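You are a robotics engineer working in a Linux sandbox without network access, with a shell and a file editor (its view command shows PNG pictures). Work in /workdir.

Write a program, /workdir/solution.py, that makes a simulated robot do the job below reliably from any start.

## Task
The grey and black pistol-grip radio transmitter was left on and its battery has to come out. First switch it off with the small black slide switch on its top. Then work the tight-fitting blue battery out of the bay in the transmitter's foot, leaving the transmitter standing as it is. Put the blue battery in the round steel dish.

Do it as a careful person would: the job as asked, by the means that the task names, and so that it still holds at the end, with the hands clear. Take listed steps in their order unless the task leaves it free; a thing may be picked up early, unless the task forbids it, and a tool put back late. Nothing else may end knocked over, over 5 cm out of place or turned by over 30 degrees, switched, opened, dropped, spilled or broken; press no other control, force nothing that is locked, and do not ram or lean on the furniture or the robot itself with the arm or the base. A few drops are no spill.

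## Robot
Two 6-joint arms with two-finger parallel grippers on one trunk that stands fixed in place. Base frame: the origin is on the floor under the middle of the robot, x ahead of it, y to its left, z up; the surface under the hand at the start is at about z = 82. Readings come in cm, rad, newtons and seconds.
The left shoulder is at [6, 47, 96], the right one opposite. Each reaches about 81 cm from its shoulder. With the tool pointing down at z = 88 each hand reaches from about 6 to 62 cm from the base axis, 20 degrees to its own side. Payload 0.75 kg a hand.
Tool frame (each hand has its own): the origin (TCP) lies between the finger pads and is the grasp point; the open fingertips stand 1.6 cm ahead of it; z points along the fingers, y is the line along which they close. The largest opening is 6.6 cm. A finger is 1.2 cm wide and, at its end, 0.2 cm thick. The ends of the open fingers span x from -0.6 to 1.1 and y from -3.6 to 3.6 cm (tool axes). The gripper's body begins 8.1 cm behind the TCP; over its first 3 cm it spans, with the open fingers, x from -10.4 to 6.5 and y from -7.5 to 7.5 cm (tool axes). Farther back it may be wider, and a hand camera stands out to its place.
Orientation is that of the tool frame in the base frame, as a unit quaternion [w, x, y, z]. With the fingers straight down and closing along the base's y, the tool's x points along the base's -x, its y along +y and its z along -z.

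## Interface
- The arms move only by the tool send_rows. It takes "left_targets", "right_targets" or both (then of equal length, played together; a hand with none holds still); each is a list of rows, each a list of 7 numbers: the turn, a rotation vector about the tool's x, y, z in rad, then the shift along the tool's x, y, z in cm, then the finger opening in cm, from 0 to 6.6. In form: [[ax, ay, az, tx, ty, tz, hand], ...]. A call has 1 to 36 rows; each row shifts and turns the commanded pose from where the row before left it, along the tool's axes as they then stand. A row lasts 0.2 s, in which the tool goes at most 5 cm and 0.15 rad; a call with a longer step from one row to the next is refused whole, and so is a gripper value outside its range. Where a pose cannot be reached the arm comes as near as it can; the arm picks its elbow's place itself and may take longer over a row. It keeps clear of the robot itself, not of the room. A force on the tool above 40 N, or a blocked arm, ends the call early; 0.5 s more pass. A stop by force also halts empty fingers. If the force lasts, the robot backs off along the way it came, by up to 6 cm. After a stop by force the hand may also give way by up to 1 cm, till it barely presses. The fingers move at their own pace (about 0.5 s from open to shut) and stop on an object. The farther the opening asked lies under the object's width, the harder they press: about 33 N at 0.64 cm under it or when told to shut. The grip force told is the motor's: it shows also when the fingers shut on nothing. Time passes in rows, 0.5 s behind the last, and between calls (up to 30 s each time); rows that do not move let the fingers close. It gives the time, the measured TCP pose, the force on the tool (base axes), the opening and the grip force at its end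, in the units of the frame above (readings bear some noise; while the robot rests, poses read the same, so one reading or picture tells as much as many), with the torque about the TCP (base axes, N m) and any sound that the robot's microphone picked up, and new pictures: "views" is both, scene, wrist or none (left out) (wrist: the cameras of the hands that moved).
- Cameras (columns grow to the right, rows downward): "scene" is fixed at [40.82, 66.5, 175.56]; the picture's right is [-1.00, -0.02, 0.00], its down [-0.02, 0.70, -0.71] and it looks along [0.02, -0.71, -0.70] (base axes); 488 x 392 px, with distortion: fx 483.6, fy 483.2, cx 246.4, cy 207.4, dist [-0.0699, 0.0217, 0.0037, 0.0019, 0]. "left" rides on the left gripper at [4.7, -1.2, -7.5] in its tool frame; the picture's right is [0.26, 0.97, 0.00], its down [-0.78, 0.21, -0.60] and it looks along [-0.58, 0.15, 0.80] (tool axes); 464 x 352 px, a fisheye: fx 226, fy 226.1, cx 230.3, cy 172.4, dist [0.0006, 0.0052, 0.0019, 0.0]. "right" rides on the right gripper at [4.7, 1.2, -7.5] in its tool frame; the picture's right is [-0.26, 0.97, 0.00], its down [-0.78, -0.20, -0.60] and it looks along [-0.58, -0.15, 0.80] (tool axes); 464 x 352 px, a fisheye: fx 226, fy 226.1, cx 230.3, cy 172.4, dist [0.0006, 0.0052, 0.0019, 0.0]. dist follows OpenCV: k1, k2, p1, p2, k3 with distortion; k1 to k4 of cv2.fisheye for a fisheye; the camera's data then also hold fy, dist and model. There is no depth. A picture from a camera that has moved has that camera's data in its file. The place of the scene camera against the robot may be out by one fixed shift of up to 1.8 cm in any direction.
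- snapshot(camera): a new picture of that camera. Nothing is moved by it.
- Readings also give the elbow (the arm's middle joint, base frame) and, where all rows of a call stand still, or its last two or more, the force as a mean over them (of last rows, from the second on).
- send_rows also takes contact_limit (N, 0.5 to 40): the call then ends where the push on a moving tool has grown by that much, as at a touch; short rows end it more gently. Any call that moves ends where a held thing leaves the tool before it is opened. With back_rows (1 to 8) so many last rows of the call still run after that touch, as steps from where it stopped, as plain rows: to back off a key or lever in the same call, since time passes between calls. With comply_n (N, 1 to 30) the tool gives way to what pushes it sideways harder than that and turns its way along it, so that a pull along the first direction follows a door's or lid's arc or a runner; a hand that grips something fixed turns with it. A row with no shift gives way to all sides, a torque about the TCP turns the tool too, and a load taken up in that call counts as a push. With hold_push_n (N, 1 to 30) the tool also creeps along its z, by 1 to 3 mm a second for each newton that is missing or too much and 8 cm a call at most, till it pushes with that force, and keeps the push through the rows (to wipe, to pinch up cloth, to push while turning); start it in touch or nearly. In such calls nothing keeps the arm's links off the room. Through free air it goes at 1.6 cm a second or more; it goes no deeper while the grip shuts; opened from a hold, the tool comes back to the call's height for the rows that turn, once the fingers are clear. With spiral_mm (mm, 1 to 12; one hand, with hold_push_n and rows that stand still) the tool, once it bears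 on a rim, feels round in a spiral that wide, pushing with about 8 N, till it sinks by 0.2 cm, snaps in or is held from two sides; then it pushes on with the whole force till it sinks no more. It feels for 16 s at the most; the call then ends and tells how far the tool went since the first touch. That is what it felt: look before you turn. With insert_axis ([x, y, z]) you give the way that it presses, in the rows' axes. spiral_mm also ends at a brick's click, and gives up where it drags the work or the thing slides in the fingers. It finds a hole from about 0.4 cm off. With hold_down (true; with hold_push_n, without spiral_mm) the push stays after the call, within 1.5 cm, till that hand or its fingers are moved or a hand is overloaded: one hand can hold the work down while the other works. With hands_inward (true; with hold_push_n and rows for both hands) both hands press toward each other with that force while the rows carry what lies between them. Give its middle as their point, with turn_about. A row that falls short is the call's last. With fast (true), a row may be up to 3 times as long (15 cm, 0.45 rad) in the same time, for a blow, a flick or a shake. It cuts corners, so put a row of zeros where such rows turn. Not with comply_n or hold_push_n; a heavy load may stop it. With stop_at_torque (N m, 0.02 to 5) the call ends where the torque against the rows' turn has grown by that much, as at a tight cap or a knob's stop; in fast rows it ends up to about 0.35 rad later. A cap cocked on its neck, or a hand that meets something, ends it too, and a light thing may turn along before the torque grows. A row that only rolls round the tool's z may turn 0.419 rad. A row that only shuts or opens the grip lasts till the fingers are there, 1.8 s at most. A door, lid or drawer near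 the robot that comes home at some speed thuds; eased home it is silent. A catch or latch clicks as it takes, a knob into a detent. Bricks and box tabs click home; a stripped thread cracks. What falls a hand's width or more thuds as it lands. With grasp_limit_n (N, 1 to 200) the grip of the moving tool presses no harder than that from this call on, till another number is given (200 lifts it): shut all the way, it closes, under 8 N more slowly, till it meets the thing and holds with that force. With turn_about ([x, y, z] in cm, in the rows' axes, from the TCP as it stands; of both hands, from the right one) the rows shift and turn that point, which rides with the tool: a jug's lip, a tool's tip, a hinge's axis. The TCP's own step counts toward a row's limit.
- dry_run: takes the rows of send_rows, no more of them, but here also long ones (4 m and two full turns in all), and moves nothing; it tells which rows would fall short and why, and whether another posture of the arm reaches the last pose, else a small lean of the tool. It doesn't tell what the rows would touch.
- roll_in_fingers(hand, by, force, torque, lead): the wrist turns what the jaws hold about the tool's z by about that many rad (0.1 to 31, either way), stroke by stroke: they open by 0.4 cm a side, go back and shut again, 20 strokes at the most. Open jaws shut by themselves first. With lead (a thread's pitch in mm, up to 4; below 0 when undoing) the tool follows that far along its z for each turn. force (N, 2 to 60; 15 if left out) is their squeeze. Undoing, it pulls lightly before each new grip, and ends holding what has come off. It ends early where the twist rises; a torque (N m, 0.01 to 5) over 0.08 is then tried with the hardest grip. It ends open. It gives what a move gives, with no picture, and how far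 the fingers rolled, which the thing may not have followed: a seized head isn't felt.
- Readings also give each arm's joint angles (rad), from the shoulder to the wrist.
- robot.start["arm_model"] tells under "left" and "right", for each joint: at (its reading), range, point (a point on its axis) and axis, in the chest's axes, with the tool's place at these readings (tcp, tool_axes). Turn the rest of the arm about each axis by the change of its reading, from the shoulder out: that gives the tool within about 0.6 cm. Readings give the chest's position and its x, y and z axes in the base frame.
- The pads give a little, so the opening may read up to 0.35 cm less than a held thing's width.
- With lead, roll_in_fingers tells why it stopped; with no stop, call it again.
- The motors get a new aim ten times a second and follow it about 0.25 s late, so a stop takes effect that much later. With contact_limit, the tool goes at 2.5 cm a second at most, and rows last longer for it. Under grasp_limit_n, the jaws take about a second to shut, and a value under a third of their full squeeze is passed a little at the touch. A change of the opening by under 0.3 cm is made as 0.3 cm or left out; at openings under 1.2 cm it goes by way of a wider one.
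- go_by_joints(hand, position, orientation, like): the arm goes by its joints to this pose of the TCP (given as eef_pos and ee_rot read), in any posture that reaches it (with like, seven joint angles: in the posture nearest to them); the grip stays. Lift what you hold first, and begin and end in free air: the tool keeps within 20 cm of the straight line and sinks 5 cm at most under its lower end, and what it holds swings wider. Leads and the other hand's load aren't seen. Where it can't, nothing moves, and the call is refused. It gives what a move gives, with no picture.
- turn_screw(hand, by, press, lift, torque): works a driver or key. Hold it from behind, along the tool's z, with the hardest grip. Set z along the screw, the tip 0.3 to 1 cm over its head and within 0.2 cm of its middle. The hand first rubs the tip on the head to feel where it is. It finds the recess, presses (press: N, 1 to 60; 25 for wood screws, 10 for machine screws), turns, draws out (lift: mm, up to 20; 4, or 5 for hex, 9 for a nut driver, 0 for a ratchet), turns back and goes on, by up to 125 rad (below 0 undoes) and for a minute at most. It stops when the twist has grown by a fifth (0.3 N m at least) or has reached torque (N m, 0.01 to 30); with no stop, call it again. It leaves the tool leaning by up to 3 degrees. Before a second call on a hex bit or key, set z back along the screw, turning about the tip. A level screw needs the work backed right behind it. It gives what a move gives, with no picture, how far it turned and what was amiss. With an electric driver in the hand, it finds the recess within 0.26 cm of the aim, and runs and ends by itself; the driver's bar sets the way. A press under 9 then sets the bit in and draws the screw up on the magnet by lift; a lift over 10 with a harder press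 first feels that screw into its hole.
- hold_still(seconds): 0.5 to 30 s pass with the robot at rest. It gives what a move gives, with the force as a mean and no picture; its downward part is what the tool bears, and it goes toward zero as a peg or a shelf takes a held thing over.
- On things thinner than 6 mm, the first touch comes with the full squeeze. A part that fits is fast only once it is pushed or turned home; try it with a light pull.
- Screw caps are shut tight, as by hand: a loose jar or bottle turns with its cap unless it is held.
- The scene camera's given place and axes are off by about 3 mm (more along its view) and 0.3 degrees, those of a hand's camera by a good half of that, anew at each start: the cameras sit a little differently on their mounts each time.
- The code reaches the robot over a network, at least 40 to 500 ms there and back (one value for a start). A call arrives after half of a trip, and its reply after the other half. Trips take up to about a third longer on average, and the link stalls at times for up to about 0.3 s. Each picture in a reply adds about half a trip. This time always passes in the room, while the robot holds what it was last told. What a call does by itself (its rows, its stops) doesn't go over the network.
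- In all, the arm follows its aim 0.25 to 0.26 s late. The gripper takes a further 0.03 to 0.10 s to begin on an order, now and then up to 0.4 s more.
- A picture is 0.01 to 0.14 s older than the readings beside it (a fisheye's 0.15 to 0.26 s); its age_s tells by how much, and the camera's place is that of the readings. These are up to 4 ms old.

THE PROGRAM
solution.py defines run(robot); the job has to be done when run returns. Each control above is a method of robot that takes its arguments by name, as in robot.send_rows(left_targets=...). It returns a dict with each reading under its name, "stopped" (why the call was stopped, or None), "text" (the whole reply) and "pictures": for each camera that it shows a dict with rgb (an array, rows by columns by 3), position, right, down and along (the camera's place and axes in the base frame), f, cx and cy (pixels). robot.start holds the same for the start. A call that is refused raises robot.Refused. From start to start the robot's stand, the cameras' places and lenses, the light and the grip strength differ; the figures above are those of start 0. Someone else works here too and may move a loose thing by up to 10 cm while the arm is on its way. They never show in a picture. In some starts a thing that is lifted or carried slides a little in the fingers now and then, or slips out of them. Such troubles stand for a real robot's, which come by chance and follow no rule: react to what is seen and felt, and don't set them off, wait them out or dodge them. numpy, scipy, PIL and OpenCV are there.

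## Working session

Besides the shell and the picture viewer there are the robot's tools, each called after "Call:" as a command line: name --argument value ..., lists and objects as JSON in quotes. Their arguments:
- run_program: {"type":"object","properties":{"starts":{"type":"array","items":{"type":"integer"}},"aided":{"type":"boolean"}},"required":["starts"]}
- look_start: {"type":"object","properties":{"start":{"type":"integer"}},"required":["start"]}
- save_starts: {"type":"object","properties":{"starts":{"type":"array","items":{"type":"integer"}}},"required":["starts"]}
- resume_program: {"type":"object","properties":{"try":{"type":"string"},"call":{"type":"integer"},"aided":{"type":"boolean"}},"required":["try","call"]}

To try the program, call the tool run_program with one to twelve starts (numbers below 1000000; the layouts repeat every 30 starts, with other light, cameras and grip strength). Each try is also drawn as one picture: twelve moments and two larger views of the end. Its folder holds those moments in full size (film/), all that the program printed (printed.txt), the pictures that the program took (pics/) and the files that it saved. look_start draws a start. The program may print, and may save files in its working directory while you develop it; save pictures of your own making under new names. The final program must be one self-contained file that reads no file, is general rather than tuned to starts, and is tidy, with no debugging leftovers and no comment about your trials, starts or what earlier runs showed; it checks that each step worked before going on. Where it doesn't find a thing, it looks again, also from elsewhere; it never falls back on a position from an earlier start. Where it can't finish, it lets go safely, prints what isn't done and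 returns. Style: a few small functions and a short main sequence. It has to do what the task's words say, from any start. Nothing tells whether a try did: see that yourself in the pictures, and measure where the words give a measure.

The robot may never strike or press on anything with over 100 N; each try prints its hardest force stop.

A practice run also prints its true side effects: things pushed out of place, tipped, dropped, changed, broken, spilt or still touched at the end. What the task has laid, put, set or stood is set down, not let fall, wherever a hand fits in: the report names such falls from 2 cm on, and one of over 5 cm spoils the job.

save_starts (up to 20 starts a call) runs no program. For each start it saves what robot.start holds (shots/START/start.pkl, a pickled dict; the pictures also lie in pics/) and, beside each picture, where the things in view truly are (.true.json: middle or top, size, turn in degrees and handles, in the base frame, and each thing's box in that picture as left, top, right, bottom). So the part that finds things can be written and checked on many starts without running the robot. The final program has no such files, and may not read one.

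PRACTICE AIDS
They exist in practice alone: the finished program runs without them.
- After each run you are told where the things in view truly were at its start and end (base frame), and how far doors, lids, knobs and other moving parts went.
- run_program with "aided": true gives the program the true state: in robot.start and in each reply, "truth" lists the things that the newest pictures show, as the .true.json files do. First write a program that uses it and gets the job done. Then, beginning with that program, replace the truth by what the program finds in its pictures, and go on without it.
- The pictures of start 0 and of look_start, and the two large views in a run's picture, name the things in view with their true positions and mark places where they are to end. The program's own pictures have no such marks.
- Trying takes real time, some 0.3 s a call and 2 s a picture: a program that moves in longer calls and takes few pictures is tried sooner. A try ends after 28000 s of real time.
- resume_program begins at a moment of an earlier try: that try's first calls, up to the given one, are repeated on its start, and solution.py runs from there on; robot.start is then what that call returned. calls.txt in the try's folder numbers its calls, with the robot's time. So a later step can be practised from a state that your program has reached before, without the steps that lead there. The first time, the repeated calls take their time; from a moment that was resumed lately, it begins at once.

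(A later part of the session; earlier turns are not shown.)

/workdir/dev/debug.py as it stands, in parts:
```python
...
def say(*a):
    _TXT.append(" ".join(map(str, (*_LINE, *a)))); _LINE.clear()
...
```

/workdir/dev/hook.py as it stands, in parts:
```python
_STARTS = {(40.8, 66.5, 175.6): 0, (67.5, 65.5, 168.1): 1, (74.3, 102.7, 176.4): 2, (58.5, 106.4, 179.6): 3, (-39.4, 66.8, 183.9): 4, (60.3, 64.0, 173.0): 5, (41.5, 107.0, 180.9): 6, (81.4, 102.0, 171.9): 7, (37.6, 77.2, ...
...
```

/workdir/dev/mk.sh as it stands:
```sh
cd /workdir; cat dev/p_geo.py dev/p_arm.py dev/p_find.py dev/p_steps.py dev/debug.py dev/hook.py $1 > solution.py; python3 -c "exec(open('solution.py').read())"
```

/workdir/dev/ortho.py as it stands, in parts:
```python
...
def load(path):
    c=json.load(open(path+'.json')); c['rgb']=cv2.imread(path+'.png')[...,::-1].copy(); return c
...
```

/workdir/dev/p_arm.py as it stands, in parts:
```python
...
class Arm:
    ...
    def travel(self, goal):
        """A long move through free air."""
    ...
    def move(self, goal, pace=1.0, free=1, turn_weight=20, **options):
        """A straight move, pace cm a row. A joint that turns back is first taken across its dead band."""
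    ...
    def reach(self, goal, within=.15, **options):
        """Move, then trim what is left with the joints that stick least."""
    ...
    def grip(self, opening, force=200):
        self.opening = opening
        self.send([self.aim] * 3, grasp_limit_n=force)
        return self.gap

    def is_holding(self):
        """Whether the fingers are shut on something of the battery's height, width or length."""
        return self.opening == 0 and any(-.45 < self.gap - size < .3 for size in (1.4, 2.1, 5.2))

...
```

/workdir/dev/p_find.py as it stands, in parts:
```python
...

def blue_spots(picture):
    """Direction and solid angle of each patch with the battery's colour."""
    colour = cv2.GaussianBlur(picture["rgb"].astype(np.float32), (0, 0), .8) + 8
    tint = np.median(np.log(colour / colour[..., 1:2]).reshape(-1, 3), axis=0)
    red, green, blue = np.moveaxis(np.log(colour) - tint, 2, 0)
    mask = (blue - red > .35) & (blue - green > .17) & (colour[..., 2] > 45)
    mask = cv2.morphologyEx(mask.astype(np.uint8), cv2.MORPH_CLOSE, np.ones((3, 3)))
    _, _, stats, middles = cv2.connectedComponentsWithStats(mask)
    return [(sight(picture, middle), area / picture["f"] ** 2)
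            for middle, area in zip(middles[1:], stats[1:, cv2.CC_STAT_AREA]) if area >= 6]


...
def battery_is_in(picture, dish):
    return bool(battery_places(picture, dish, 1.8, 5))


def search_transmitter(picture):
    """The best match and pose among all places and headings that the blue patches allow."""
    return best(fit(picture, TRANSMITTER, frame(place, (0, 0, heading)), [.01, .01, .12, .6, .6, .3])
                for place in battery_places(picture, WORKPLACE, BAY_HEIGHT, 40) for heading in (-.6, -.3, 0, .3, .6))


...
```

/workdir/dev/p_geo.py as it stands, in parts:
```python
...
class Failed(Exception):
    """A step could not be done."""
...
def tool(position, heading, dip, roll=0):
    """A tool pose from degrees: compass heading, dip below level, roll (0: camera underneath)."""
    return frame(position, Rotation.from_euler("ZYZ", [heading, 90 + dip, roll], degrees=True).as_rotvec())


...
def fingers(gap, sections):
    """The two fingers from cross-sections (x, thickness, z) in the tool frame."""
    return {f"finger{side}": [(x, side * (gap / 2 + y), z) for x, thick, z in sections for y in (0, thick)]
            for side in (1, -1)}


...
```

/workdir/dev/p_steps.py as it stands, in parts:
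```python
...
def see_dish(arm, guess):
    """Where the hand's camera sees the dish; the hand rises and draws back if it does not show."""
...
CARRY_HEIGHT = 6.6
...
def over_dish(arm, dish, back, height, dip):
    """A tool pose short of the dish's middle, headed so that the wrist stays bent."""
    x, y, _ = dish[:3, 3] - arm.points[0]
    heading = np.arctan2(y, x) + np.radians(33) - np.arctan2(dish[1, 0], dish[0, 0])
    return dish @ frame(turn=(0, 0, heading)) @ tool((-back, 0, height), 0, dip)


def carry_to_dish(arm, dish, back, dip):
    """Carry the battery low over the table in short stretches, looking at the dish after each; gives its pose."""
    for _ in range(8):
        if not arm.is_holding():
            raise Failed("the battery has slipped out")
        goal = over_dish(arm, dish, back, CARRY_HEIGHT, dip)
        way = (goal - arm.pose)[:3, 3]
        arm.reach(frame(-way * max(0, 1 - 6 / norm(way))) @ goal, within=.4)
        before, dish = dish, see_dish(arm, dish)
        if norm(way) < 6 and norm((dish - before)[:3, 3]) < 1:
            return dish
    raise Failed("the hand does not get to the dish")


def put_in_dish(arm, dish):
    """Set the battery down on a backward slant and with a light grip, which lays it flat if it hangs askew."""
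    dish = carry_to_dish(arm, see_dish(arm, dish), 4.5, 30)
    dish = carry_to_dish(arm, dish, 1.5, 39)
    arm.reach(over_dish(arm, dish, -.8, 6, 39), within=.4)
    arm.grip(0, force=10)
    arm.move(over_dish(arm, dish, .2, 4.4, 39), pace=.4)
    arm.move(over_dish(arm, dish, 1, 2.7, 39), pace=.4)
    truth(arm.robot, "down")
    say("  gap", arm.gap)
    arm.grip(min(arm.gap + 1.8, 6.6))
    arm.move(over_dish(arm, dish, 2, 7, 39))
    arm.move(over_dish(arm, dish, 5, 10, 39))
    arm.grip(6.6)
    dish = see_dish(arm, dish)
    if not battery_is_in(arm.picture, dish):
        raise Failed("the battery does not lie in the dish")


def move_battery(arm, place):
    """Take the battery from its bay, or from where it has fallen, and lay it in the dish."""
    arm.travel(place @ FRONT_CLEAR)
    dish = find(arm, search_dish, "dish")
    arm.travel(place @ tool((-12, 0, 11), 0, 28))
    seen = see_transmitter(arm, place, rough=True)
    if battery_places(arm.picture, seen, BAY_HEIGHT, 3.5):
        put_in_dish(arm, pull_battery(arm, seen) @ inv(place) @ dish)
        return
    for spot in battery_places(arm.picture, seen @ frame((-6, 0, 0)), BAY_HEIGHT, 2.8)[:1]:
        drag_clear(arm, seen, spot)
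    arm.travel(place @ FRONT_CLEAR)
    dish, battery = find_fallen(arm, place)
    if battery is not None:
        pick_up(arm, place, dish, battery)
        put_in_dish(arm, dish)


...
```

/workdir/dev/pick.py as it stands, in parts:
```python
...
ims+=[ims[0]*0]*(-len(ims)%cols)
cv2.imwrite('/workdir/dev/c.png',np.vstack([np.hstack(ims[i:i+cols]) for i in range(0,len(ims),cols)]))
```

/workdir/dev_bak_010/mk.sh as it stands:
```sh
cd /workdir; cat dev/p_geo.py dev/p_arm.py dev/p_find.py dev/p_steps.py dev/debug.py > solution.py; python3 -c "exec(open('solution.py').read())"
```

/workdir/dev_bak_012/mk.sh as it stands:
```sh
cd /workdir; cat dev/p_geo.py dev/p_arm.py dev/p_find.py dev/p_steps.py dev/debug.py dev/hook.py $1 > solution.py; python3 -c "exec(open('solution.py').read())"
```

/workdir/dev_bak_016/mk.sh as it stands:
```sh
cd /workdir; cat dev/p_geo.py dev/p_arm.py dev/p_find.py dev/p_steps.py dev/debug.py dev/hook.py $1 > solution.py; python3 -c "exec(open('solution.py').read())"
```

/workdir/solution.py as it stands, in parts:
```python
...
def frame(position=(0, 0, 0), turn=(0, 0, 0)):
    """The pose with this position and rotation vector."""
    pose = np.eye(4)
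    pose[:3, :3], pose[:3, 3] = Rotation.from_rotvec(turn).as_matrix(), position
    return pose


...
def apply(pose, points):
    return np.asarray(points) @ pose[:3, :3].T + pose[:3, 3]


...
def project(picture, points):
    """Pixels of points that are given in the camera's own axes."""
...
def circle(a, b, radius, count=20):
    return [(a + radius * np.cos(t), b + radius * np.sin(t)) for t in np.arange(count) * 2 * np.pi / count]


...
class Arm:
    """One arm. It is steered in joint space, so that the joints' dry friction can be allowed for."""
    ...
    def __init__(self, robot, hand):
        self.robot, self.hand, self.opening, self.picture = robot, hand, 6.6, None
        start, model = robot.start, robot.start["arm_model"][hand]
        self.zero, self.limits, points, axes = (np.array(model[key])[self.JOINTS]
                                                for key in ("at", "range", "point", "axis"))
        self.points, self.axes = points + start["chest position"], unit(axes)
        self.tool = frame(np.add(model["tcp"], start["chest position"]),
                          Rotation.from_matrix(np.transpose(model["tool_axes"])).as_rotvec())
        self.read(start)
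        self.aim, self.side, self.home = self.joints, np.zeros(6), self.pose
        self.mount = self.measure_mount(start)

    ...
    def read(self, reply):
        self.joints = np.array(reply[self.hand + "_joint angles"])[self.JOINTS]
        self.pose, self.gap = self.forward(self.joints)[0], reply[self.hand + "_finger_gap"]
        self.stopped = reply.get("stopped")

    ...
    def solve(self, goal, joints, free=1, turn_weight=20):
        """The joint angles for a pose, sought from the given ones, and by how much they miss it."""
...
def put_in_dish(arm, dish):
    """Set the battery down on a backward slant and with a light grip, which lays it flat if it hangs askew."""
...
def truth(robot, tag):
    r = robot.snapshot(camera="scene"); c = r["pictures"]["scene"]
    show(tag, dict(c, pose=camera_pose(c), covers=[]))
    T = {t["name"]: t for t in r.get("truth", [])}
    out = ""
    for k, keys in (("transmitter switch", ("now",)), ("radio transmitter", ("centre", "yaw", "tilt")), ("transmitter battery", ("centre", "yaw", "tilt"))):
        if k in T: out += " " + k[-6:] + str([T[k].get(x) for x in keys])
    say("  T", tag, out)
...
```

```bash
cd /workdir; python3 - <<'E'
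import pickle, numpy as np
exec(open('solution.py').read())
LOG,C=pickle.load(open('runs/016_start108/log.pkl','rb'))
st=pickle.load(open('shots/108/start.pkl','rb'))
class R: start=st
arm=Arm(R,'left')
am={k:st['arm_model']['left'][k] for k in ('at','range','point','axis','tcp','tool_axes')}
dish=LOG[25][3]; pic=LOG[25][1]
arm.read(C[100][2]); mount=inv(arm.pose)@pic['pose']
open('dev/res108.py','w').write(f'''
def _run(robot):
    robot.start=dict(robot.start); robot.start["arm_model"]={{"left":{am!r}}}; robot.start["chest position"]={list(st['chest position'])!r}
    Arm.measure_mount=lambda s,x: np.array({mount.tolist()!r})
    arm=Arm(robot,"left"); arm.opening=0
    arm.aim=arm.solve(frame((0,-.1,2.3))@arm.pose,arm.joints)[0]; arm.side=np.array([0,-1,1,-1,-1,1.])
    truth(robot,"begin")
    put_in_dish(arm,np.array({dish.tolist()!r}))
    truth(robot,"end")
''')
E
sh dev/mk.sh dev/res108.py
```

```text
(no output)
```

Call:
resume_program --try "016_start108" --call 102 --aided true

```text
start 108: the program crashed; ended at 140 s after 3 calls; force stops 0; side effects: transmitter is still touched; picture: runs/020_start108/film.png
truly, at the start (base frame, cm): transmitter switch middle [52.7, -5.0, 101.8], slid to 1.2 (shut 0.0, open 1.2); radio transmitter middle [54.9, -5.0, 95.1], turned 0.0 degrees; transmitter battery middle [52.1, -5.0, 85.3], turned 0.0 degrees; steel parts dish middle [52.0, 13.0, 83.2], turned -90.0 degrees; lid middle [67.0, 42.0, 98.3], turned -90.0 degrees; front foam wheel middle [61.6, -42.7, 85.0], turned -57.0 degrees
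truly, at the end (base frame, cm): transmitter switch middle [51.5, -5.0, 101.8], slid to 0.0 (shut 0.0, open 1.2); radio transmitter middle [54.9, -4.9, 95.1], turned 1.0 degrees; transmitter battery middle [52.1, -4.9, 85.3], turned 0.0 degrees; steel parts dish middle [52.0, 13.0, 83.2], turned -90.0 degrees; transmitter brake trigger middle [51.4, -5.0, 92.8], turned to -0.0 degrees (shut 0.0, open 22.0); transmitter steering wheel middle [58.1, -9.1, 98.0], turned to 0.0 degrees (shut -35.0, open 35.0); receiver battery middle [79.0, 0.0, 82.7], turned -70.0 degrees; receiver battery middle [79.5, 7.5, 82.7], turned -105.0 degrees; lab beaker middle [76.0, 24.0, 86.7], turned -90.0 degrees; small cross wrench middle [77.5, -28.4, 86.2], turned -137.0 degrees; shock oil bottle middle [73.0, 34.0, 86.4], turned -90.0 degrees; charger start key middle [88.6, 2.4, 86.0], slid to -0.0 (shut 0.0, open 0.2); fuel bottle middle [67.0, 42.0, 90.4], turned -90.0 degrees; front foam wheel middle [75.1, -33.9, 85.0], turned -57.0 degrees; front right steering knuckle middle [74.3, -34.4, 85.0], turned to -0.0 degrees (shut -18.0, open 18.0); charger current dial middle [88.6, 7.0, 86.8], turned to 0.0 degrees (shut 0.0, open 90.0)
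truly, parts that move: transmitter switch slides from 0 (shut) to 12 (open) mm: 12 at the start, -0 to 12 on the way, 0 at the end; transmitter steering wheel turns from -35 (shut) to 35 (open) degrees: -0 at the start, -0 to -0 on the way, 0 at the end; front left steering knuckle turns from -18 (shut) to 18 (open) degrees: -0 at the start, -0 to -0 on the way, -0 at the end; front left suspension arm turns from 0 (shut) to 4 (open) degrees: -0 at the start, -0 to -0 on the way, -0 at the end; front belt pulley turns from 0 (shut) to 360 (open) degrees: 1.4 at the start, 1.4 to 1.4 on the way, 1.4 at the end; front right suspension arm turns from 0 (shut) to 4 (open) degrees: -0 at the start, -0 to -0 on the way, -0 at the end; tank lid turns from 0 (shut) to 85 (open) degrees: -0 at the start, -0 to -0 on the way, -0 at the end; charger current dial turns from 0 (shut) to 90 (open) degrees: 0 at the start, 0 to 0 on the way, 0 at the end
calls 3 time [139.1]
Traceback (most recent call last):
  File "solution.py", line 901, in run
    try: _run(_Spy(robot))
         ~~~~^^^^^^^^^^^^^
  File "solution.py", line 934, in _run
    put_in_dish(arm,np.array([[0.9981890705546846, 0.0600680622744352, -0.0032260377818400313, 52.09017313953633], [-0.05998238097097773, 0.9979540010965114, 0.02213426458044916, 13.10471862663672], [0.0045489996952930226, -0.021900675561712917, 0.9997498022063886, 81.82160007429462], [0.0, 0.0, 0.0, 1.0]]))
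    ~~~~~~~~~~~^^^^^^^^^^^^^^^^^^^^^^^^^^^^^^^^^^^^^^^^^^^^^^^^^^^^^^^^^^^^^^^^^^^^^^^^^^^^^^^^^^^^^^^^^^^^^^^^^^^^^^^^^^^^^^^^^^^^^^^^^^^^^^^^^^^^^^^^^^^^^^^^^^^^^^^^^^^^^^^^^^^^^^^^^^^^^^^^^^^^^^^^^^^^^^^^^^^^^^^^^^^^^^^^^^^^^^^^^^^^^^^^^^^^^^^^^^^^^^^^^^^^^^^^^^^^^^^^^^^^^^^^^^^^^^^^^^^^^^^^^^^^^^^^^^^^^^
  File "solution.py", line 811, in put_in_dish
    dish = carry_to_dish(arm, see_dish(arm, dish), 4.5, 30)
  File "solution.py", line 799, in carry_to_dish
    raise Failed("the battery has slipped out")
<run_path>.Failed: the battery has slipped out
```

```bash
cd /workdir; cat > dev/upr.py <<'E'

_DIPS = {0: 118, 1: 108, 2: 125, 4: 98}
def hook(arm, seen, stage):
    s = _STARTS.get(tuple(round(float(v), 1) for v in arm.robot.start["pictures"]["scene"]["position"]))
    if s in _DIPS and stage == 2:
        d = _DIPS.pop(s); back = arm.pose
        arm.travel(tool((33, 24, 94), -30, 40))
        arm.reach(tool((33, 24, 89), -30, 60))
        z0 = 89
        arm.grip(0, force=4)
        for dip, z in ((60, 85.2), (75, 85), (90, 84.8), (d, 84.4)):
            arm.move(tool((33, 24, z), -30, dip), pace=.5)
        arm.grip(0)
        truth(arm.robot, "staged")
        arm.move(tool((33, 24, 92), -30, d))
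        arm.travel(frame((0, 0, 3)) @ back)
        arm.reach(back, within=.5)
        truth(arm.robot, "upright")
E
sh dev/mk.sh dev/upr.py
```

```text
(no output)
```

Call:
run_program --starts '[0,1,2,4]' --aided true

```text
start 0: the program ran to its end; ended at 227 s after 141 calls; force stops 0; side effects: none; picture: runs/021_start0/film.png
truly, at the start (base frame, cm): transmitter switch middle [52.7, -5.0, 101.8], slid to 1.2 (shut 0.0, open 1.2); radio transmitter middle [54.9, -5.0, 95.1], turned 0.0 degrees; transmitter battery middle [52.1, -5.0, 85.3], turned 0.0 degrees; steel parts dish middle [52.0, 13.0, 83.2], turned -90.0 degrees; lid middle [67.0, 42.0, 98.3], turned -90.0 degrees; front foam wheel middle [61.6, -42.7, 85.0], turned -57.0 degrees; front left steering knuckle middle [62.4, -42.2, 85.0], turned to -0.0 degrees (shut -18.0, open 18.0)
truly, at the end (base frame, cm): transmitter switch middle [51.5, -5.3, 101.8], slid to 0.0 (shut 0.0, open 1.2); radio transmitter middle [55.0, -5.2, 95.1], turned 1.0 degrees; transmitter battery middle [54.7, 15.3, 85.0], turned 45.0 degrees; steel parts dish middle [54.3, 15.4, 83.2], turned -112.0 degrees; lid middle [67.0, 42.0, 98.3], turned -90.0 degrees; front foam wheel middle [61.6, -42.7, 85.0], turned -57.0 degrees; front left steering knuckle middle [62.4, -42.2, 85.0], turned to -0.0 degrees (shut -18.0, open 18.0)
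truly, parts that move: transmitter switch slides from 0 (shut) to 12 (open) mm: 12 at the start, -0 to 12 on the way, 0 at the end; front left steering knuckle turns from -18 (shut) to 18 (open) degrees: -0 at the start, -0 to -0 on the way, -0 at the end; transmitter steering wheel turns from -35 (shut) to 35 (open) degrees: -0 at the start, -0 to -0 on the way, -0 at the end; front left suspension arm turns from 0 (shut) to 4 (open) degrees: -0 at the start, -0 to -0 on the way, -0 at the end; front belt pulley turns from 0 (shut) to 360 (open) degrees: 1.4 at the start, 1.4 to 1.4 on the way, 1.4 at the end; front right suspension arm turns from 0 (shut) to 4 (open) degrees: -0 at the start, -0 to -0 on the way, -0 at the end; tank lid turns from 0 (shut) to 85 (open) degrees: -0 at the start, -0 to -0 on the way, -0 at the end; transmitter brake trigger turns from 0 (shut) to 22 (open) degrees: -0 at the start, -0 to -0 on the way, -0 at the end
calls 141 time [226.7]

start 1: the program ran to its end; ended at 429 s after 310 calls; force stops 0; side effects: parts dish was pushed out of place; picture: runs/021_start1/film.png
truly, at the start (base frame, cm): transmitter switch middle [47.7, 0.0, 101.8], slid to 1.2 (shut 0.0, open 1.2); radio transmitter middle [49.9, 0.0, 95.1], turned 0.0 degrees; transmitter battery middle [47.1, 0.0, 85.3], turned 0.0 degrees; steel parts dish middle [47.0, 18.0, 83.2], turned -90.0 degrees; lid middle [62.0, 47.0, 98.3], turned -90.0 degrees; front foam wheel middle [56.6, -37.7, 85.0], turned -57.0 degrees; fuel bottle middle [62.0, 47.0, 90.4], turned -90.0 degrees; front left steering knuckle middle [57.4, -37.2, 85.0], turned to -0.0 degrees (shut -18.0, open 18.0); exhaust coupler middle [60.5, -43.5, 83.3], turned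 -90.0 degrees
truly, at the end (base frame, cm): transmitter switch middle [46.5, -0.4, 101.8], slid to 0.0 (shut 0.0, open 1.2); radio transmitter middle [49.9, -0.3, 95.1], turned 2.0 degrees; transmitter battery middle [60.0, 21.5, 84.6], turned -172.0 degrees; steel parts dish middle [67.0, 21.0, 83.2], turned -140.0 degrees; lid middle [62.0, 47.0, 98.3], turned -90.0 degrees; front foam wheel middle [56.6, -37.7, 85.0], turned -57.0 degrees; front left steering knuckle middle [57.4, -37.2, 85.0], turned to -0.0 degrees (shut -18.0, open 18.0); fuel bottle middle [62.0, 47.0, 90.4], turned -90.0 degrees; exhaust coupler middle [60.5, -43.5, 83.3], turned -90.0 degrees; front left suspension arm middle [60.2, -36.1, 84.1], turned to -0.0 degrees (shut 0.0, open 4.0); front belt pulley middle [62.1, -41.3, 84.2], turned to 1.4 degrees (shut 0.0, open 360.0); exhaust coupler middle [61.7, -45.0, 83.3], turned -90.0 degrees
truly, parts that move: transmitter switch slides from 0 (shut) to 12 (open) mm: 12 at the start, -0 to 12 on the way, 0 at the end; front left steering knuckle turns from -18 (shut) to 18 (open) degrees: -0 at the start, -0 to -0 on the way, -0 at the end; transmitter steering wheel turns from -35 (shut) to 35 (open) degrees: -0 at the start, -0 to -0 on the way, -0 at the end; transmitter brake trigger turns from 0 (shut) to 22 (open) degrees: -0 at the start, -0 to -0 on the way, -0 at the end; front left suspension arm turns from 0 (shut) to 4 (open) degrees: -0 at the start, -0 to -0 on the way, -0 at the end; front belt pulley turns from 0 (shut) to 360 (open) degrees: 1.4 at the start, 1.4 to 1.4 on the way, 1.4 at the end; front right suspension arm turns from 0 (shut) to 4 (open) degrees: -0 at the start, -0 to -0 on the way, -0 at the end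; front right steering knuckle turns from -18 (shut) to 18 (open) degrees: -0 at the start, -0 to -0 on the way, -0 at the end
move_battery: the hand does not get to the dish
  STOP 139 send_rows stopped in row 8 (left hand): the force on the tool changed by as much as was asked; the commanded pose now lies on the row's line, as far along as the tool got
move_battery: the battery is not to be seen
move_battery: the battery is not to be seen
move_battery: the battery is not to be seen
move_battery: the battery is not to be seen
move_battery: the battery is not to be seen
move_battery: the battery is not to be seen
Not done: the battery is not in the dish (move_battery failed again and again).
calls 310 time [428.7]

start 2: the program ran to its end; ended at 261 s after 164 calls; force stops 0; side effects: parts dish was pushed out of place; picture: runs/021_start2/film.png
truly, at the start (base frame, cm): transmitter switch middle [47.7, -5.0, 101.8], slid to 1.2 (shut 0.0, open 1.2); radio transmitter middle [49.9, -5.0, 95.1], turned 0.0 degrees; transmitter battery middle [47.1, -5.0, 85.3], turned 0.0 degrees; steel parts dish middle [47.0, 13.0, 83.2], turned -90.0 degrees; lid middle [62.0, 42.0, 98.3], turned -90.0 degrees; front foam wheel middle [56.6, -42.7, 85.0], turned -57.0 degrees; front left steering knuckle middle [57.4, -42.2, 85.0], turned to -0.0 degrees (shut -18.0, open 18.0); fuel bottle middle [62.0, 42.0, 90.4], turned -90.0 degrees; front left suspension arm middle [60.2, -41.1, 84.1], turned to -0.0 degrees (shut 0.0, open 4.0); exhaust coupler middle [60.5, -48.5, 83.3], turned -90.0 degrees; front belt pulley middle [62.1, -46.3, 84.2], turned to 1.4 degrees (shut 0.0, open 360.0)
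truly, at the end (base frame, cm): transmitter switch middle [46.4, -5.0, 101.8], slid to 0.0 (shut 0.0, open 1.2); radio transmitter middle [49.8, -5.0, 95.1], turned 1.0 degrees; transmitter battery middle [53.2, 14.2, 83.1], turned -7.0 degrees; steel parts dish middle [51.8, 14.5, 83.2], turned -122.0 degrees; lid middle [62.0, 42.0, 98.3], turned -90.0 degrees; front foam wheel middle [56.6, -42.7, 85.0], turned -57.0 degrees; front left steering knuckle middle [57.4, -42.2, 85.0], turned to -0.0 degrees (shut -18.0, open 18.0); fuel bottle middle [62.0, 42.0, 90.4], turned -90.0 degrees; front left suspension arm middle [60.2, -41.1, 84.1], turned to -0.0 degrees (shut 0.0, open 4.0); exhaust coupler middle [60.5, -48.5, 83.3], turned -90.0 degrees; front belt pulley middle [62.1, -46.3, 84.2], turned to 1.4 degrees (shut 0.0, open 360.0); exhaust coupler middle [61.7, -50.0, 83.3], turned -90.0 degrees
truly, parts that move: transmitter switch slides from 0 (shut) to 12 (open) mm: 12 at the start, -0 to 12 on the way, 0 at the end; front left steering knuckle turns from -18 (shut) to 18 (open) degrees: -0 at the start, -0 to -0 on the way, -0 at the end; front left suspension arm turns from 0 (shut) to 4 (open) degrees: -0 at the start, -0 to -0 on the way, -0 at the end; front belt pulley turns from 0 (shut) to 360 (open) degrees: 1.4 at the start, 1.4 to 1.4 on the way, 1.4 at the end; transmitter steering wheel turns from -35 (shut) to 35 (open) degrees: -0 at the start, -0 to -0 on the way, 0 at the end; transmitter brake trigger turns from 0 (shut) to 22 (open) degrees: -0 at the start, -0 to -0 on the way, -0 at the end; front right suspension arm turns from 0 (shut) to 4 (open) degrees: -0 at the start, -0 to -0 on the way, -0 at the end; front right steering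 knuckle turns from -18 (shut) to 18 (open) degrees: -0 at the start, -0 to -0 on the way, -0 at the end
calls 164 time [261.1]

start 4: the program ran to its end; ended at 173 s after 135 calls; force stops 0; side effects: none; picture: runs/021_start4/film.png
truly, at the start (base frame, cm): transmitter switch middle [47.7, 0.0, 101.8], slid to 1.2 (shut 0.0, open 1.2); radio transmitter middle [49.9, 0.0, 95.1], turned 0.0 degrees; transmitter battery middle [47.1, 0.0, 85.3], turned 0.0 degrees; steel parts dish middle [47.0, 18.0, 83.2], turned -90.0 degrees; lid middle [62.0, 47.0, 98.3], turned -90.0 degrees; front foam wheel middle [56.6, -37.7, 85.0], turned -57.0 degrees; fuel bottle middle [62.0, 47.0, 90.4], turned -90.0 degrees; exhaust coupler middle [60.5, -43.5, 83.3], turned -90.0 degrees
truly, at the end (base frame, cm): transmitter switch middle [46.5, 0.0, 101.8], slid to 0.0 (shut 0.0, open 1.2); radio transmitter middle [49.9, 0.0, 95.1], turned 1.0 degrees; transmitter battery middle [47.5, 17.9, 83.1], turned -1.0 degrees; steel parts dish middle [47.0, 18.0, 83.2], turned -90.0 degrees; lid middle [62.0, 47.0, 98.3], turned -90.0 degrees; front foam wheel middle [56.6, -37.7, 85.0], turned -57.0 degrees; fuel bottle middle [62.0, 47.0, 90.4], turned -90.0 degrees; exhaust coupler middle [60.5, -43.5, 83.3], turned -90.0 degrees; front left suspension arm middle [60.2, -36.1, 84.1], turned to -0.0 degrees (shut 0.0, open 4.0); front belt pulley middle [62.1, -41.3, 84.2], turned to 1.4 degrees (shut 0.0, open 360.0); exhaust coupler middle [61.7, -45.0, 83.3], turned -90.0 degrees
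truly, parts that move: transmitter switch slides from 0 (shut) to 12 (open) mm: 12 at the start, -0 to 12 on the way, 0 at the end; transmitter steering wheel turns from -35 (shut) to 35 (open) degrees: -0 at the start, -0 to -0 on the way, -0 at the end; front left suspension arm turns from 0 (shut) to 4 (open) degrees: -0 at the start, -0 to -0 on the way, -0 at the end; transmitter brake trigger turns from 0 (shut) to 22 (open) degrees: -0 at the start, -0 to -0 on the way, -0 at the end; front right suspension arm turns from 0 (shut) to 4 (open) degrees: -0 at the start, -0 to -0 on the way, -0 at the end; front belt pulley turns from 0 (shut) to 360 (open) degrees: 1.4 at the start, 1.4 to 1.4 on the way, 1.4 at the end; tank lid turns from 0 (shut) to 85 (open) degrees: -0 at the start, -0 to -0 on the way, -0 at the end; charger start key slides from 0 (shut) to 2 (open) mm: -0 at the start, -0 to -0 on the way, -0 at the end
calls 135 time [173.2]
```

```bash
cd /workdir; for s in 0 1 2 4; do echo == $s; sed -n '/staged/,$p' runs/021_start$s/detail.txt | grep -v "  at " | head -8 | cut -c1-330; done
```

```text
== 0
23:f0.77/0.4   T staged  switch[-0.0] mitter[[54.8, -5.2, 95.3], 1.0, 0] attery[[32.1, 24.9, 83.0], -30.0, 7]
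  T upright  switch[-0.0] mitter[[54.9, -5.2, 95.3], 1.0, 0] attery[[45.5, 1.4, 87.6], 1.0, 85]
26:d0.85/0.4 27:d0.88/0.3 28:d0.75/3.5 29:d0.85/0.3 30:d0.85/0.3   T down  switch[-0.0] mitter[[54.8, -5.2, 95.3], 1.0, 0] attery[[54.8, 15.2, 85.0], 176.0, 95]
  gap 2.04
32:d0.86/0.5
== 1
23:f0.77/0.5   T staged  switch[0.0] mitter[[49.9, -0.2, 95.1], 1.0, 0] attery[[31.6, 24.5, 82.7], -32.0, 1]
  T upright  switch[0.0] mitter[[49.9, -0.2, 95.1], 1.0, 0] attery[[40.2, 6.3, 86.7], 4.0, 79]
26:d0.86/0.5 27:d0.87/0.2 28:d0.78/3.3 29:d0.69/3.0 30:d0.76/2.8 31:d0.78/2.8 32:d0.76/2.7 33:d0.77/2.9 34:d0.75/3.2   T trouble  switch[0.0] mitter[[49.9, -0.2, 95.1], 1.0, 0] attery[[60.1, 21.6, 86.4], 6.0, 80]
36:f0.00 37:f0.00 38:f0.78 39:r0.67/0.5 40:f0.00 41:f0.00 42:f0.78 43:b0.00 44:f0.00 45:f0.80 46:b0.00 47:f0.20 48:f0.69 49:b0.00   T trouble  switch[0.0] mitter[[49.9, -0.3, 95.1], 1.0, 0] attery[[60.0, 21.5, 84.6], -172.0, 90]
51:f0.00 52:f0.00 53:f0.77 54:r0.67/0.6 55:f0.00 56:f0.00 57:f0.78 58:b0.00 59:f0.00 60:f0.77 61:b0.00 62:f0.15 63:f0.69 64:b0.00   T trouble  switch[0.0] mitter[[49.9, -0.3, 95.1], 1.0, 0] attery[[60.0, 21.5, 84.6], -172.0, 90]
66:f0.00 67:f0.00 68:f0.81 69:r0.67/0.6 70:f0.00 71:f0.00 72:f0.78 73:b0.00 74:f0.00 75:f0.77 76:b0.00 77:f0.22 78:f0.68 79:b0.00   T trouble  switch[0.0] mitter[[49.9, -0.3, 95.1], 1.0, 0] attery[[60.0, 21.5, 84.6], -172.0, 90]
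81:f0.00 82:f0.00 83:f0.80 84:r0.67/0.6 85:f0.00 86:f0.00 87:f0.75 88:b0.00 89:f0.00 90:f0.76 91:b0.00 92:f0.21 93:f0.70 94:b0.00   T trouble  switch[0.0] mitter[[49.9, -0.3, 95.1], 1.0, 0] attery[[60.0, 21.5, 84.6], -172.0, 90]
96:f0.00 97:f0.00 98:f0.77 99:r0.67/0.6 100:f0.00 101:f0.00 102:f0.75 103:b0.00 104:f0.00 105:f0.76 106:b0.00 107:f0.24 108:f0.68 109:b0.00   T trouble  switch[0.0] mitter[[49.9, -0.3, 95.1], 1.0, 0] attery[[60.0, 21.5, 84.6], -172.0, 90]
== 2
26:f0.78/0.5   T staged  switch[0.0] mitter[[49.8, -5.0, 95.1], 1.0, 0] attery[[32.2, 25.4, 83.8], -31.0, 25]
  T upright  switch[0.0] mitter[[49.8, -5.0, 95.1], 1.0, 0] attery[[39.9, 1.5, 87.4], 0.0, 72]
29:d0.82/0.9 30:d0.89/0.6 31:d0.76/2.3 32:d0.71/2.5 33:d0.71/1.2 34:d0.75/0.2 35:d0.81/0.5   T down  switch[0.0] mitter[[49.8, -5.0, 95.1], 1.0, 0] attery[[52.2, 14.5, 85.0], -3.0, 67]
  gap 2.05
37:d0.86/0.2
== 4
23:f0.82/0.4   T staged  switch[-0.0] mitter[[49.9, 0.0, 95.1], 1.0, 0] attery[[32.4, 24.6, 83.4], -26.0, 16]
  T upright  switch[0.0] mitter[[49.9, 0.0, 95.1], 1.0, 0] attery[[40.7, 6.6, 88.4], 1.0, 55]
26:d0.81/1.3 27:d0.85/1.1 28:d0.75/0.6 29:d0.74/0.4   T down  switch[0.0] mitter[[49.9, 0.0, 95.1], 1.0, 0] attery[[47.4, 18.0, 84.7], 1.0, 46]
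  gap 2.04
31:d0.77/0.2
```

```bash
cd /workdir; python3 - <<'E'
p='dev/p_find.py'; s=open(p).read()
s=s.replace('''def blue_spots(picture):
    """Direction and solid angle of each patch with the battery's colour."""
''','''def blue_mask(picture):
    """Which pixels have the battery's colour."""
''')
s=s.replace('''    mask = cv2.morphologyEx(mask.astype(np.uint8), cv2.MORPH_CLOSE, np.ones((3, 3)))
    _, _, stats, middles = cv2.connectedComponentsWithStats(mask)
''','''    return cv2.morphologyEx(mask.astype(np.uint8), cv2.MORPH_CLOSE, np.ones((3, 3)))


def blue_spots(picture):
    """Direction and solid angle of each blue patch."""
    _, _, stats, middles = cv2.connectedComponentsWithStats(blue_mask(picture))
''')
s=s.replace('''def search_transmitter(picture):''','''def droop(arm):
    """About how much lower than a level one the held battery hangs, by the hand's last picture."""
    probes = [[(x, y, 1) for y in (-.4, 0, .4)] for x in np.arange(2.4, 5, .1)]
    pixels = project(arm.picture, apply(inv(arm.mount), probes)).astype(np.float32)
    return .13 * cv2.remap(blue_mask(arm.picture), pixels, None, cv2.INTER_NEAREST).max(1).sum()


def search_transmitter(picture):''')
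open(p,'w').write(s)
E
sh dev/mk.sh; cat > dev/t35.py <<'E'
import pickle,glob,sys
exec(open('/workdir/solution.py').read())
class A: pass
st=pickle.load(open('/workdir/shots/0/start.pkl','rb'))
class R: start=st
Arm.measure_mount=lambda s,x:None
arm=Arm(R,'left')
for d in sorted(glob.glob('/workdir/runs/01[2-8]_*')+glob.glob('/workdir/runs/021_*')):
    try: LOG,C=pickle.load(open(d+'/log.pkl','rb'))
    except Exception: continue
    out=[]
    for i,(tag,pic,model,pose,match) in enumerate(LOG):
        if tag=='dish' and len(pic['covers'])==3:
            rp=[c[2] for c in C if c[3]==i and c[0]=='hold_still'][-1]
            arm.read(rp); arm.mount=inv(arm.pose)@pic['pose']; arm.picture=pic
            out.append('%d:%.1f'%(i,droop(arm)))
    print(d[14:],' '.join(out[:9]))
E
python3 dev/t35.py
```

```text
012_start18 22:0.3 23:0.1 24:0.1 25:0.1
012_start20 44:0.0 45:0.0 46:0.0 47:0.0 48:0.0 49:0.0 50:0.0 51:0.0 52:0.0
012_start21 44:0.0 45:0.0 46:0.0 47:0.0 48:0.0 49:0.0 50:0.0 51:0.0 52:0.0
012_start22 35:0.0 36:0.0 37:0.0 38:0.3
012_start23 
012_start24 
012_start25 
013_start20 34:0.9 35:0.9 36:0.9
013_start21 
013_start23 49:0.7 50:0.4 51:0.3
013_start24 36:0.7 37:0.7 38:0.7
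013_start26 32:0.0 33:0.0 34:0.0 35:0.0
013_start27 40:0.0 41:0.0 42:0.0 43:0.0 44:0.0
013_start28 45:0.9 46:0.9 47:0.9
013_start30 
013_start31 35:0.0 36:0.0 37:0.0 38:0.0 39:0.0 40:0.0 41:0.0
013_start33 
014_start21 37:0.0 38:0.0 39:0.0 40:0.0 41:0.0 42:0.0 43:0.0 44:0.0 45:0.0
014_start29 
014_start30 35:1.2 36:1.2 37:1.2
014_start32 
014_start33 38:0.3 39:0.3 40:0.1 41:0.7
014_start34 33:0.4 34:0.4 35:0.4
014_start36 39:0.8 40:0.8 41:0.8
014_start39 40:0.8 41:0.8 42:0.8 43:0.8
015_start15 
015_start29 40:0.1 41:0.0 42:0.1
015_start32 50:0.0 51:0.0 52:0.0
015_start37 41:0.0 42:0.0 43:0.0
015_start38 36:0.0 37:0.0 38:0.0 39:0.0 40:0.0 41:0.0 42:0.0 43:0.0 44:0.0
016_start100 27:0.0 28:0.0 29:0.0 30:0.0 31:0.0
016_start101 25:0.0 26:0.0 27:0.0 28:0.0 29:0.0
016_start102 47:0.7 48:0.7 49:0.7 50:0.7 51:0.7
016_start103 25:0.0 26:0.0 27:0.4 28:0.4
016_start104 23:0.0 24:0.0 25:0.0 26:0.0
016_start105 
016_start106 22:0.0 23:0.0 24:0.0 25:0.0
016_start107 35:0.0 36:0.0 37:0.0 38:0.0
016_start108 22:1.2 23:1.3 24:1.2 25:1.2 26:1.2
016_start109 21:0.0 22:0.0 23:0.0 24:0.0
016_start110 25:0.0 26:0.0 27:0.0 28:0.0 29:0.0
016_start111 23:0.0 24:0.0 25:0.0 26:0.0
017_start100 28:0.5 29:0.5 30:0.4 31:0.4 32:0.4
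017_start102 26:0.5 27:0.8 28:0.7 29:0.7 30:0.7 31:0.7
017_start105 26:0.0 27:0.0 28:0.0 29:0.0
017_start108 22:0.1 23:0.1 24:0.0 25:0.0
018_start102 26:0.0 27:0.0 28:0.0 29:0.0 30:0.0
018_start105 25:0.0 26:0.0 27:0.0 28:0.1
018_start108 25:0.1 26:0.1 27:0.0 28:0.0
018_start3 30:0.0 31:0.0 32:0.0 33:0.0
018_start6 22:0.0 23:0.0 24:0.0 25:0.0 26:0.0
018_start9 26:0.1 27:0.1 28:0.0 29:0.0 30:0.0
021_start0 26:1.7 27:1.7 28:1.7 29:1.6 30:0.3
021_start1 26:0.7 27:0.8 28:0.8 29:0.5 30:0.8 31:0.8 32:0.8 33:0.8 34:0.8
021_start2 29:0.5 30:0.5 31:0.5 32:0.5 33:0.5 34:0.3 35:0.4
021_start4 26:1.0 27:1.0 28:0.8 29:0.8
```

```bash
cd /workdir; cat > dev/t36.py <<'E'
import pickle,glob,sys
exec(open('/workdir/solution.py').read())
st=pickle.load(open('/workdir/shots/0/start.pkl','rb'))
class R: start=st
Arm.measure_mount=lambda s,x:None
arm=Arm(R,'left'); ims=[]
for a in sys.argv[1:]:
    d,i=a.split(':'); i=int(i)
    LOG,C=pickle.load(open('/workdir/runs/'+d+'/log.pkl','rb')); pic=LOG[i][1]
    rp=[c[2] for c in C if c[3]==i and c[0]=='hold_still'][-1]
    arm.read(rp); arm.mount=inv(arm.pose)@pic['pose']; arm.picture=pic
    im=cv2.resize(pic['rgb'][:200,150:350,::-1],None,fx=2,fy=2,interpolation=cv2.INTER_NEAREST).copy()
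    m=cv2.resize(blue_mask(pic)[:200,150:350],None,fx=2,fy=2,interpolation=cv2.INTER_NEAREST)
    cs,_=cv2.findContours(m,cv2.RETR_LIST,cv2.CHAIN_APPROX_NONE); cv2.drawContours(im,cs,-1,(0,255,0),1)
    for x in (2.4,3,4,5):
        for y in (-.4,0,.4):
            u=(project(pic,apply(inv(arm.mount),[x,y,1]))-[150,0])*2; cv2.circle(im,tuple(u.astype(int)),2,(0,0,255),-1)
    cv2.putText(im,'%s %.1f'%(a,droop(arm)),(2,390),0,.5,(0,0,255),1); ims.append(im)
ims+=[ims[0]*0]*(-len(ims)%4)
cv2.imwrite('/workdir/dev/c.png',np.vstack([np.hstack(ims[i:i+4]) for i in range(0,len(ims),4)]))
E
python3 dev/t36.py 021_start0:26 021_start0:30 021_start1:27 021_start2:30 021_start4:26 016_start108:23 017_start102:27 016_start103:27
```

```text
(no output)
```

View /workdir/dev/c.png

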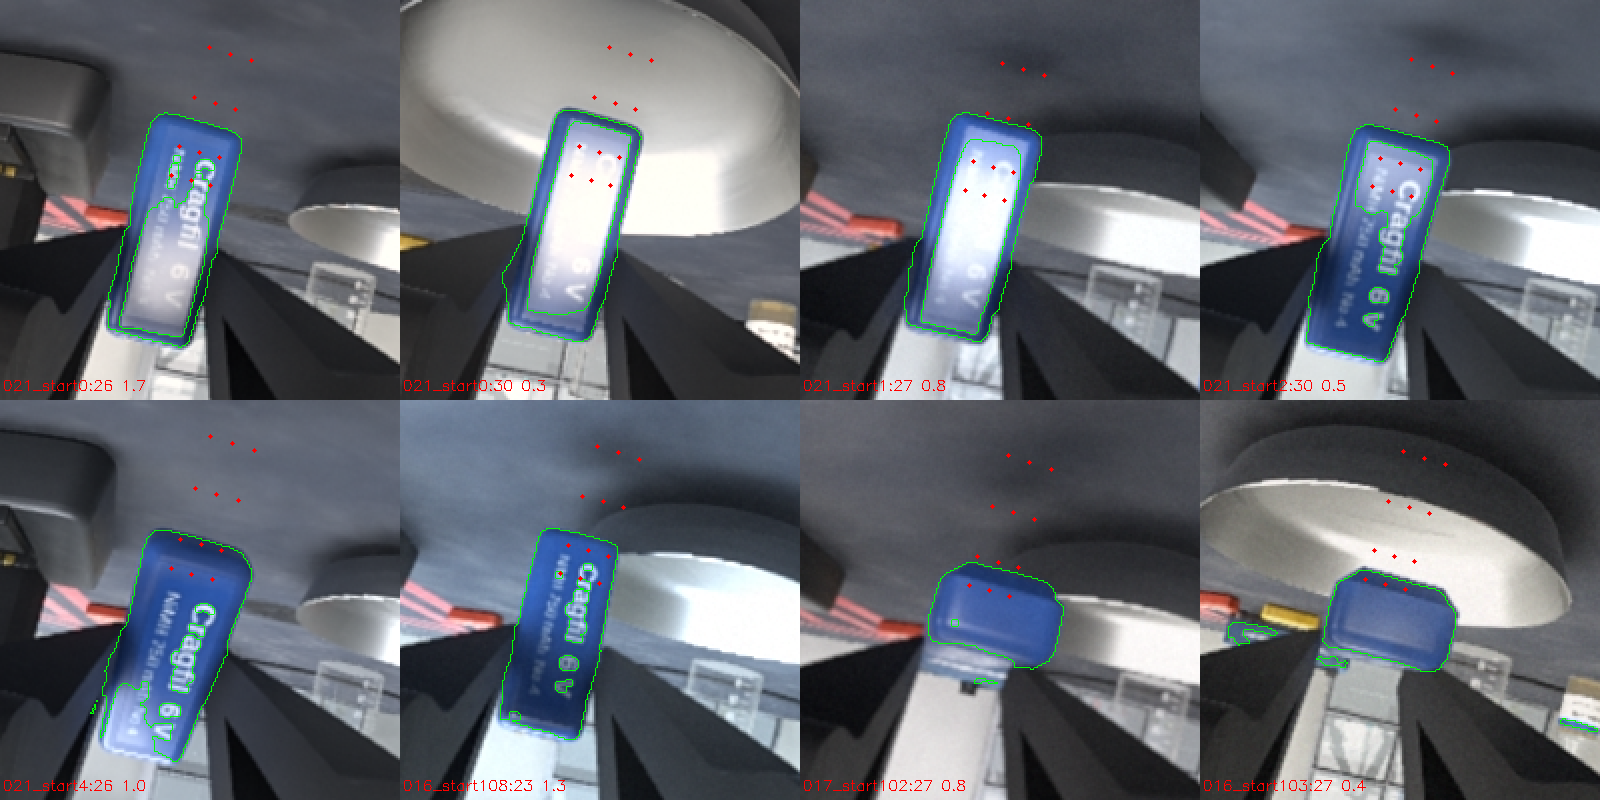

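```bash
cd /workdir; python3 - <<'E'
p='dev/p_find.py'; s=open(p).read()
a=s.index("def droop("); b=s.index("def search_transmitter(")
s=s[:a]+'''def droop(arm):
    """About how much lower than a level one the held battery hangs, by the hand's last picture."""
    depths = np.arange(0, 2.6, .1)
    probes = [[(2.4 + depth, y, 1) for y in (-.4, 0, .4)] for depth in depths]
    pixels = project(arm.picture, apply(inv(arm.mount), probes)).astype(np.float32)
    return 1.3 * (depths * cv2.remap(blue_mask(arm.picture), pixels, None, cv2.INTER_NEAREST).max(1)).max()


'''+s[b:]
open(p,'w').write(s)
p='dev/p_steps.py'; s=open(p).read()
a=s.index("def carry_to_dish("); b=s.index("def move_battery(")
s=s[:a]+'''def carry_to_dish(arm, dish, back, dip):
    """Carry the battery low over the table in short stretches, looking at the dish after each; gives its pose."""
    for _ in range(8):
        if not arm.is_holding():
            raise Failed("the battery has slipped out")
        goal = over_dish(arm, dish, back, CARRY_HEIGHT + droop(arm), dip)
        way = (goal - arm.pose)[:3, 3] * [1, 1, 0]
        say("  droop", round(droop(arm), 1))
        arm.reach(frame(-way * max(0, 1 - 6 / norm(way))) @ goal, within=.4)
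        before, dish = dish, see_dish(arm, dish)
        if norm(way) < 6 and norm((dish - before)[:3, 3]) < 1:
            return dish
    raise Failed("the hand does not get to the dish")


def put_in_dish(arm, dish):
    """Set the battery down with a light grip, so that it settles flat; steeply if it has turned in the fingers."""
    dish = carry_to_dish(arm, see_dish(arm, dish), 4.5, 30)
    dish = carry_to_dish(arm, dish, 1.5, 39)
    dip = 80 if droop(arm) > 1 else 39
    arm.reach(over_dish(arm, dish, .3, 5.4 + droop(arm), dip), within=.4)
    arm.grip(0, force=10)
    arm.move(over_dish(arm, dish, .3, 2.7, dip), pace=.4)
    truth(arm.robot, "down")
    say("  gap", arm.gap)
    arm.grip(min(arm.gap + 1.8, 6.6))
    arm.move(over_dish(arm, dish, 1.7, 7, dip))
    arm.move(over_dish(arm, dish, 5, 10, 39))
    arm.grip(6.6)
    dish = see_dish(arm, dish)
    if not battery_is_in(arm.picture, dish):
        raise Failed("the battery does not lie in the dish")


'''+s[b:]
open(p,'w').write(s)
E
sh dev/mk.sh; python3 dev/t35.py | awk 'NF>1' | tail -32; sed -i 's/_DIPS = .*/_DIPS = {0: 118, 1: 108, 2: 125, 4: 98, 3: 125, 5: 112}/' dev/upr.py; sh dev/mk.sh dev/upr.py
```

```text
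014_start34 33:0.3 34:0.3 35:0.3
014_start36 39:0.7 40:0.7 41:0.7
014_start39 40:0.7 41:0.7 42:0.7 43:0.7
015_start29 40:0.0 41:0.0 42:0.0
015_start32 50:0.0 51:0.0 52:0.0
015_start37 41:0.0 42:0.0 43:0.0
015_start38 36:0.0 37:0.0 38:0.0 39:0.0 40:0.0 41:0.0 42:0.0 43:0.0 44:0.0
016_start100 27:0.0 28:0.0 29:0.0 30:0.0 31:0.0
016_start101 25:0.0 26:0.0 27:0.0 28:0.0 29:0.0
016_start102 47:0.5 48:0.5 49:0.5 50:0.5 51:0.5
016_start103 25:0.0 26:0.0 27:0.3 28:0.3
016_start104 23:0.0 24:0.0 25:0.0 26:0.0
016_start106 22:0.0 23:0.0 24:0.0 25:0.0
016_start107 35:0.0 36:0.0 37:0.0 38:0.0
016_start108 22:1.0 23:1.2 24:1.0 25:1.0 26:1.0
016_start109 21:0.0 22:0.0 23:0.0 24:0.0
016_start110 25:0.0 26:0.0 27:0.0 28:0.0 29:0.0
016_start111 23:0.0 24:0.0 25:0.0 26:0.0
017_start100 28:0.4 29:0.4 30:0.3 31:0.3 32:0.3
017_start102 26:0.4 27:0.7 28:0.5 29:0.5 30:0.5 31:0.5
017_start105 26:0.0 27:0.0 28:0.0 29:0.0
017_start108 22:0.0 23:0.0 24:0.0 25:0.0
018_start102 26:0.0 27:0.0 28:0.0 29:0.0 30:0.0
018_start105 25:0.0 26:0.0 27:0.0 28:0.0
018_start108 25:0.0 26:0.0 27:0.0 28:0.0
018_start3 30:0.0 31:0.0 32:0.0 33:0.0
018_start6 22:0.0 23:0.0 24:0.0 25:0.0 26:0.0
018_start9 26:0.0 27:0.0 28:0.0 29:0.0 30:0.0
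021_start0 26:1.6 27:1.6 28:1.6 29:1.6 30:1.6
021_start1 26:2.0 27:2.0 28:2.0 29:2.0 30:2.0 31:2.0 32:2.0 33:2.0 34:2.0
021_start2 29:1.6 30:1.6 31:1.6 32:1.6 33:1.6 34:1.4 35:1.4
021_start4 26:0.9 27:0.9 28:0.7 29:0.7
```

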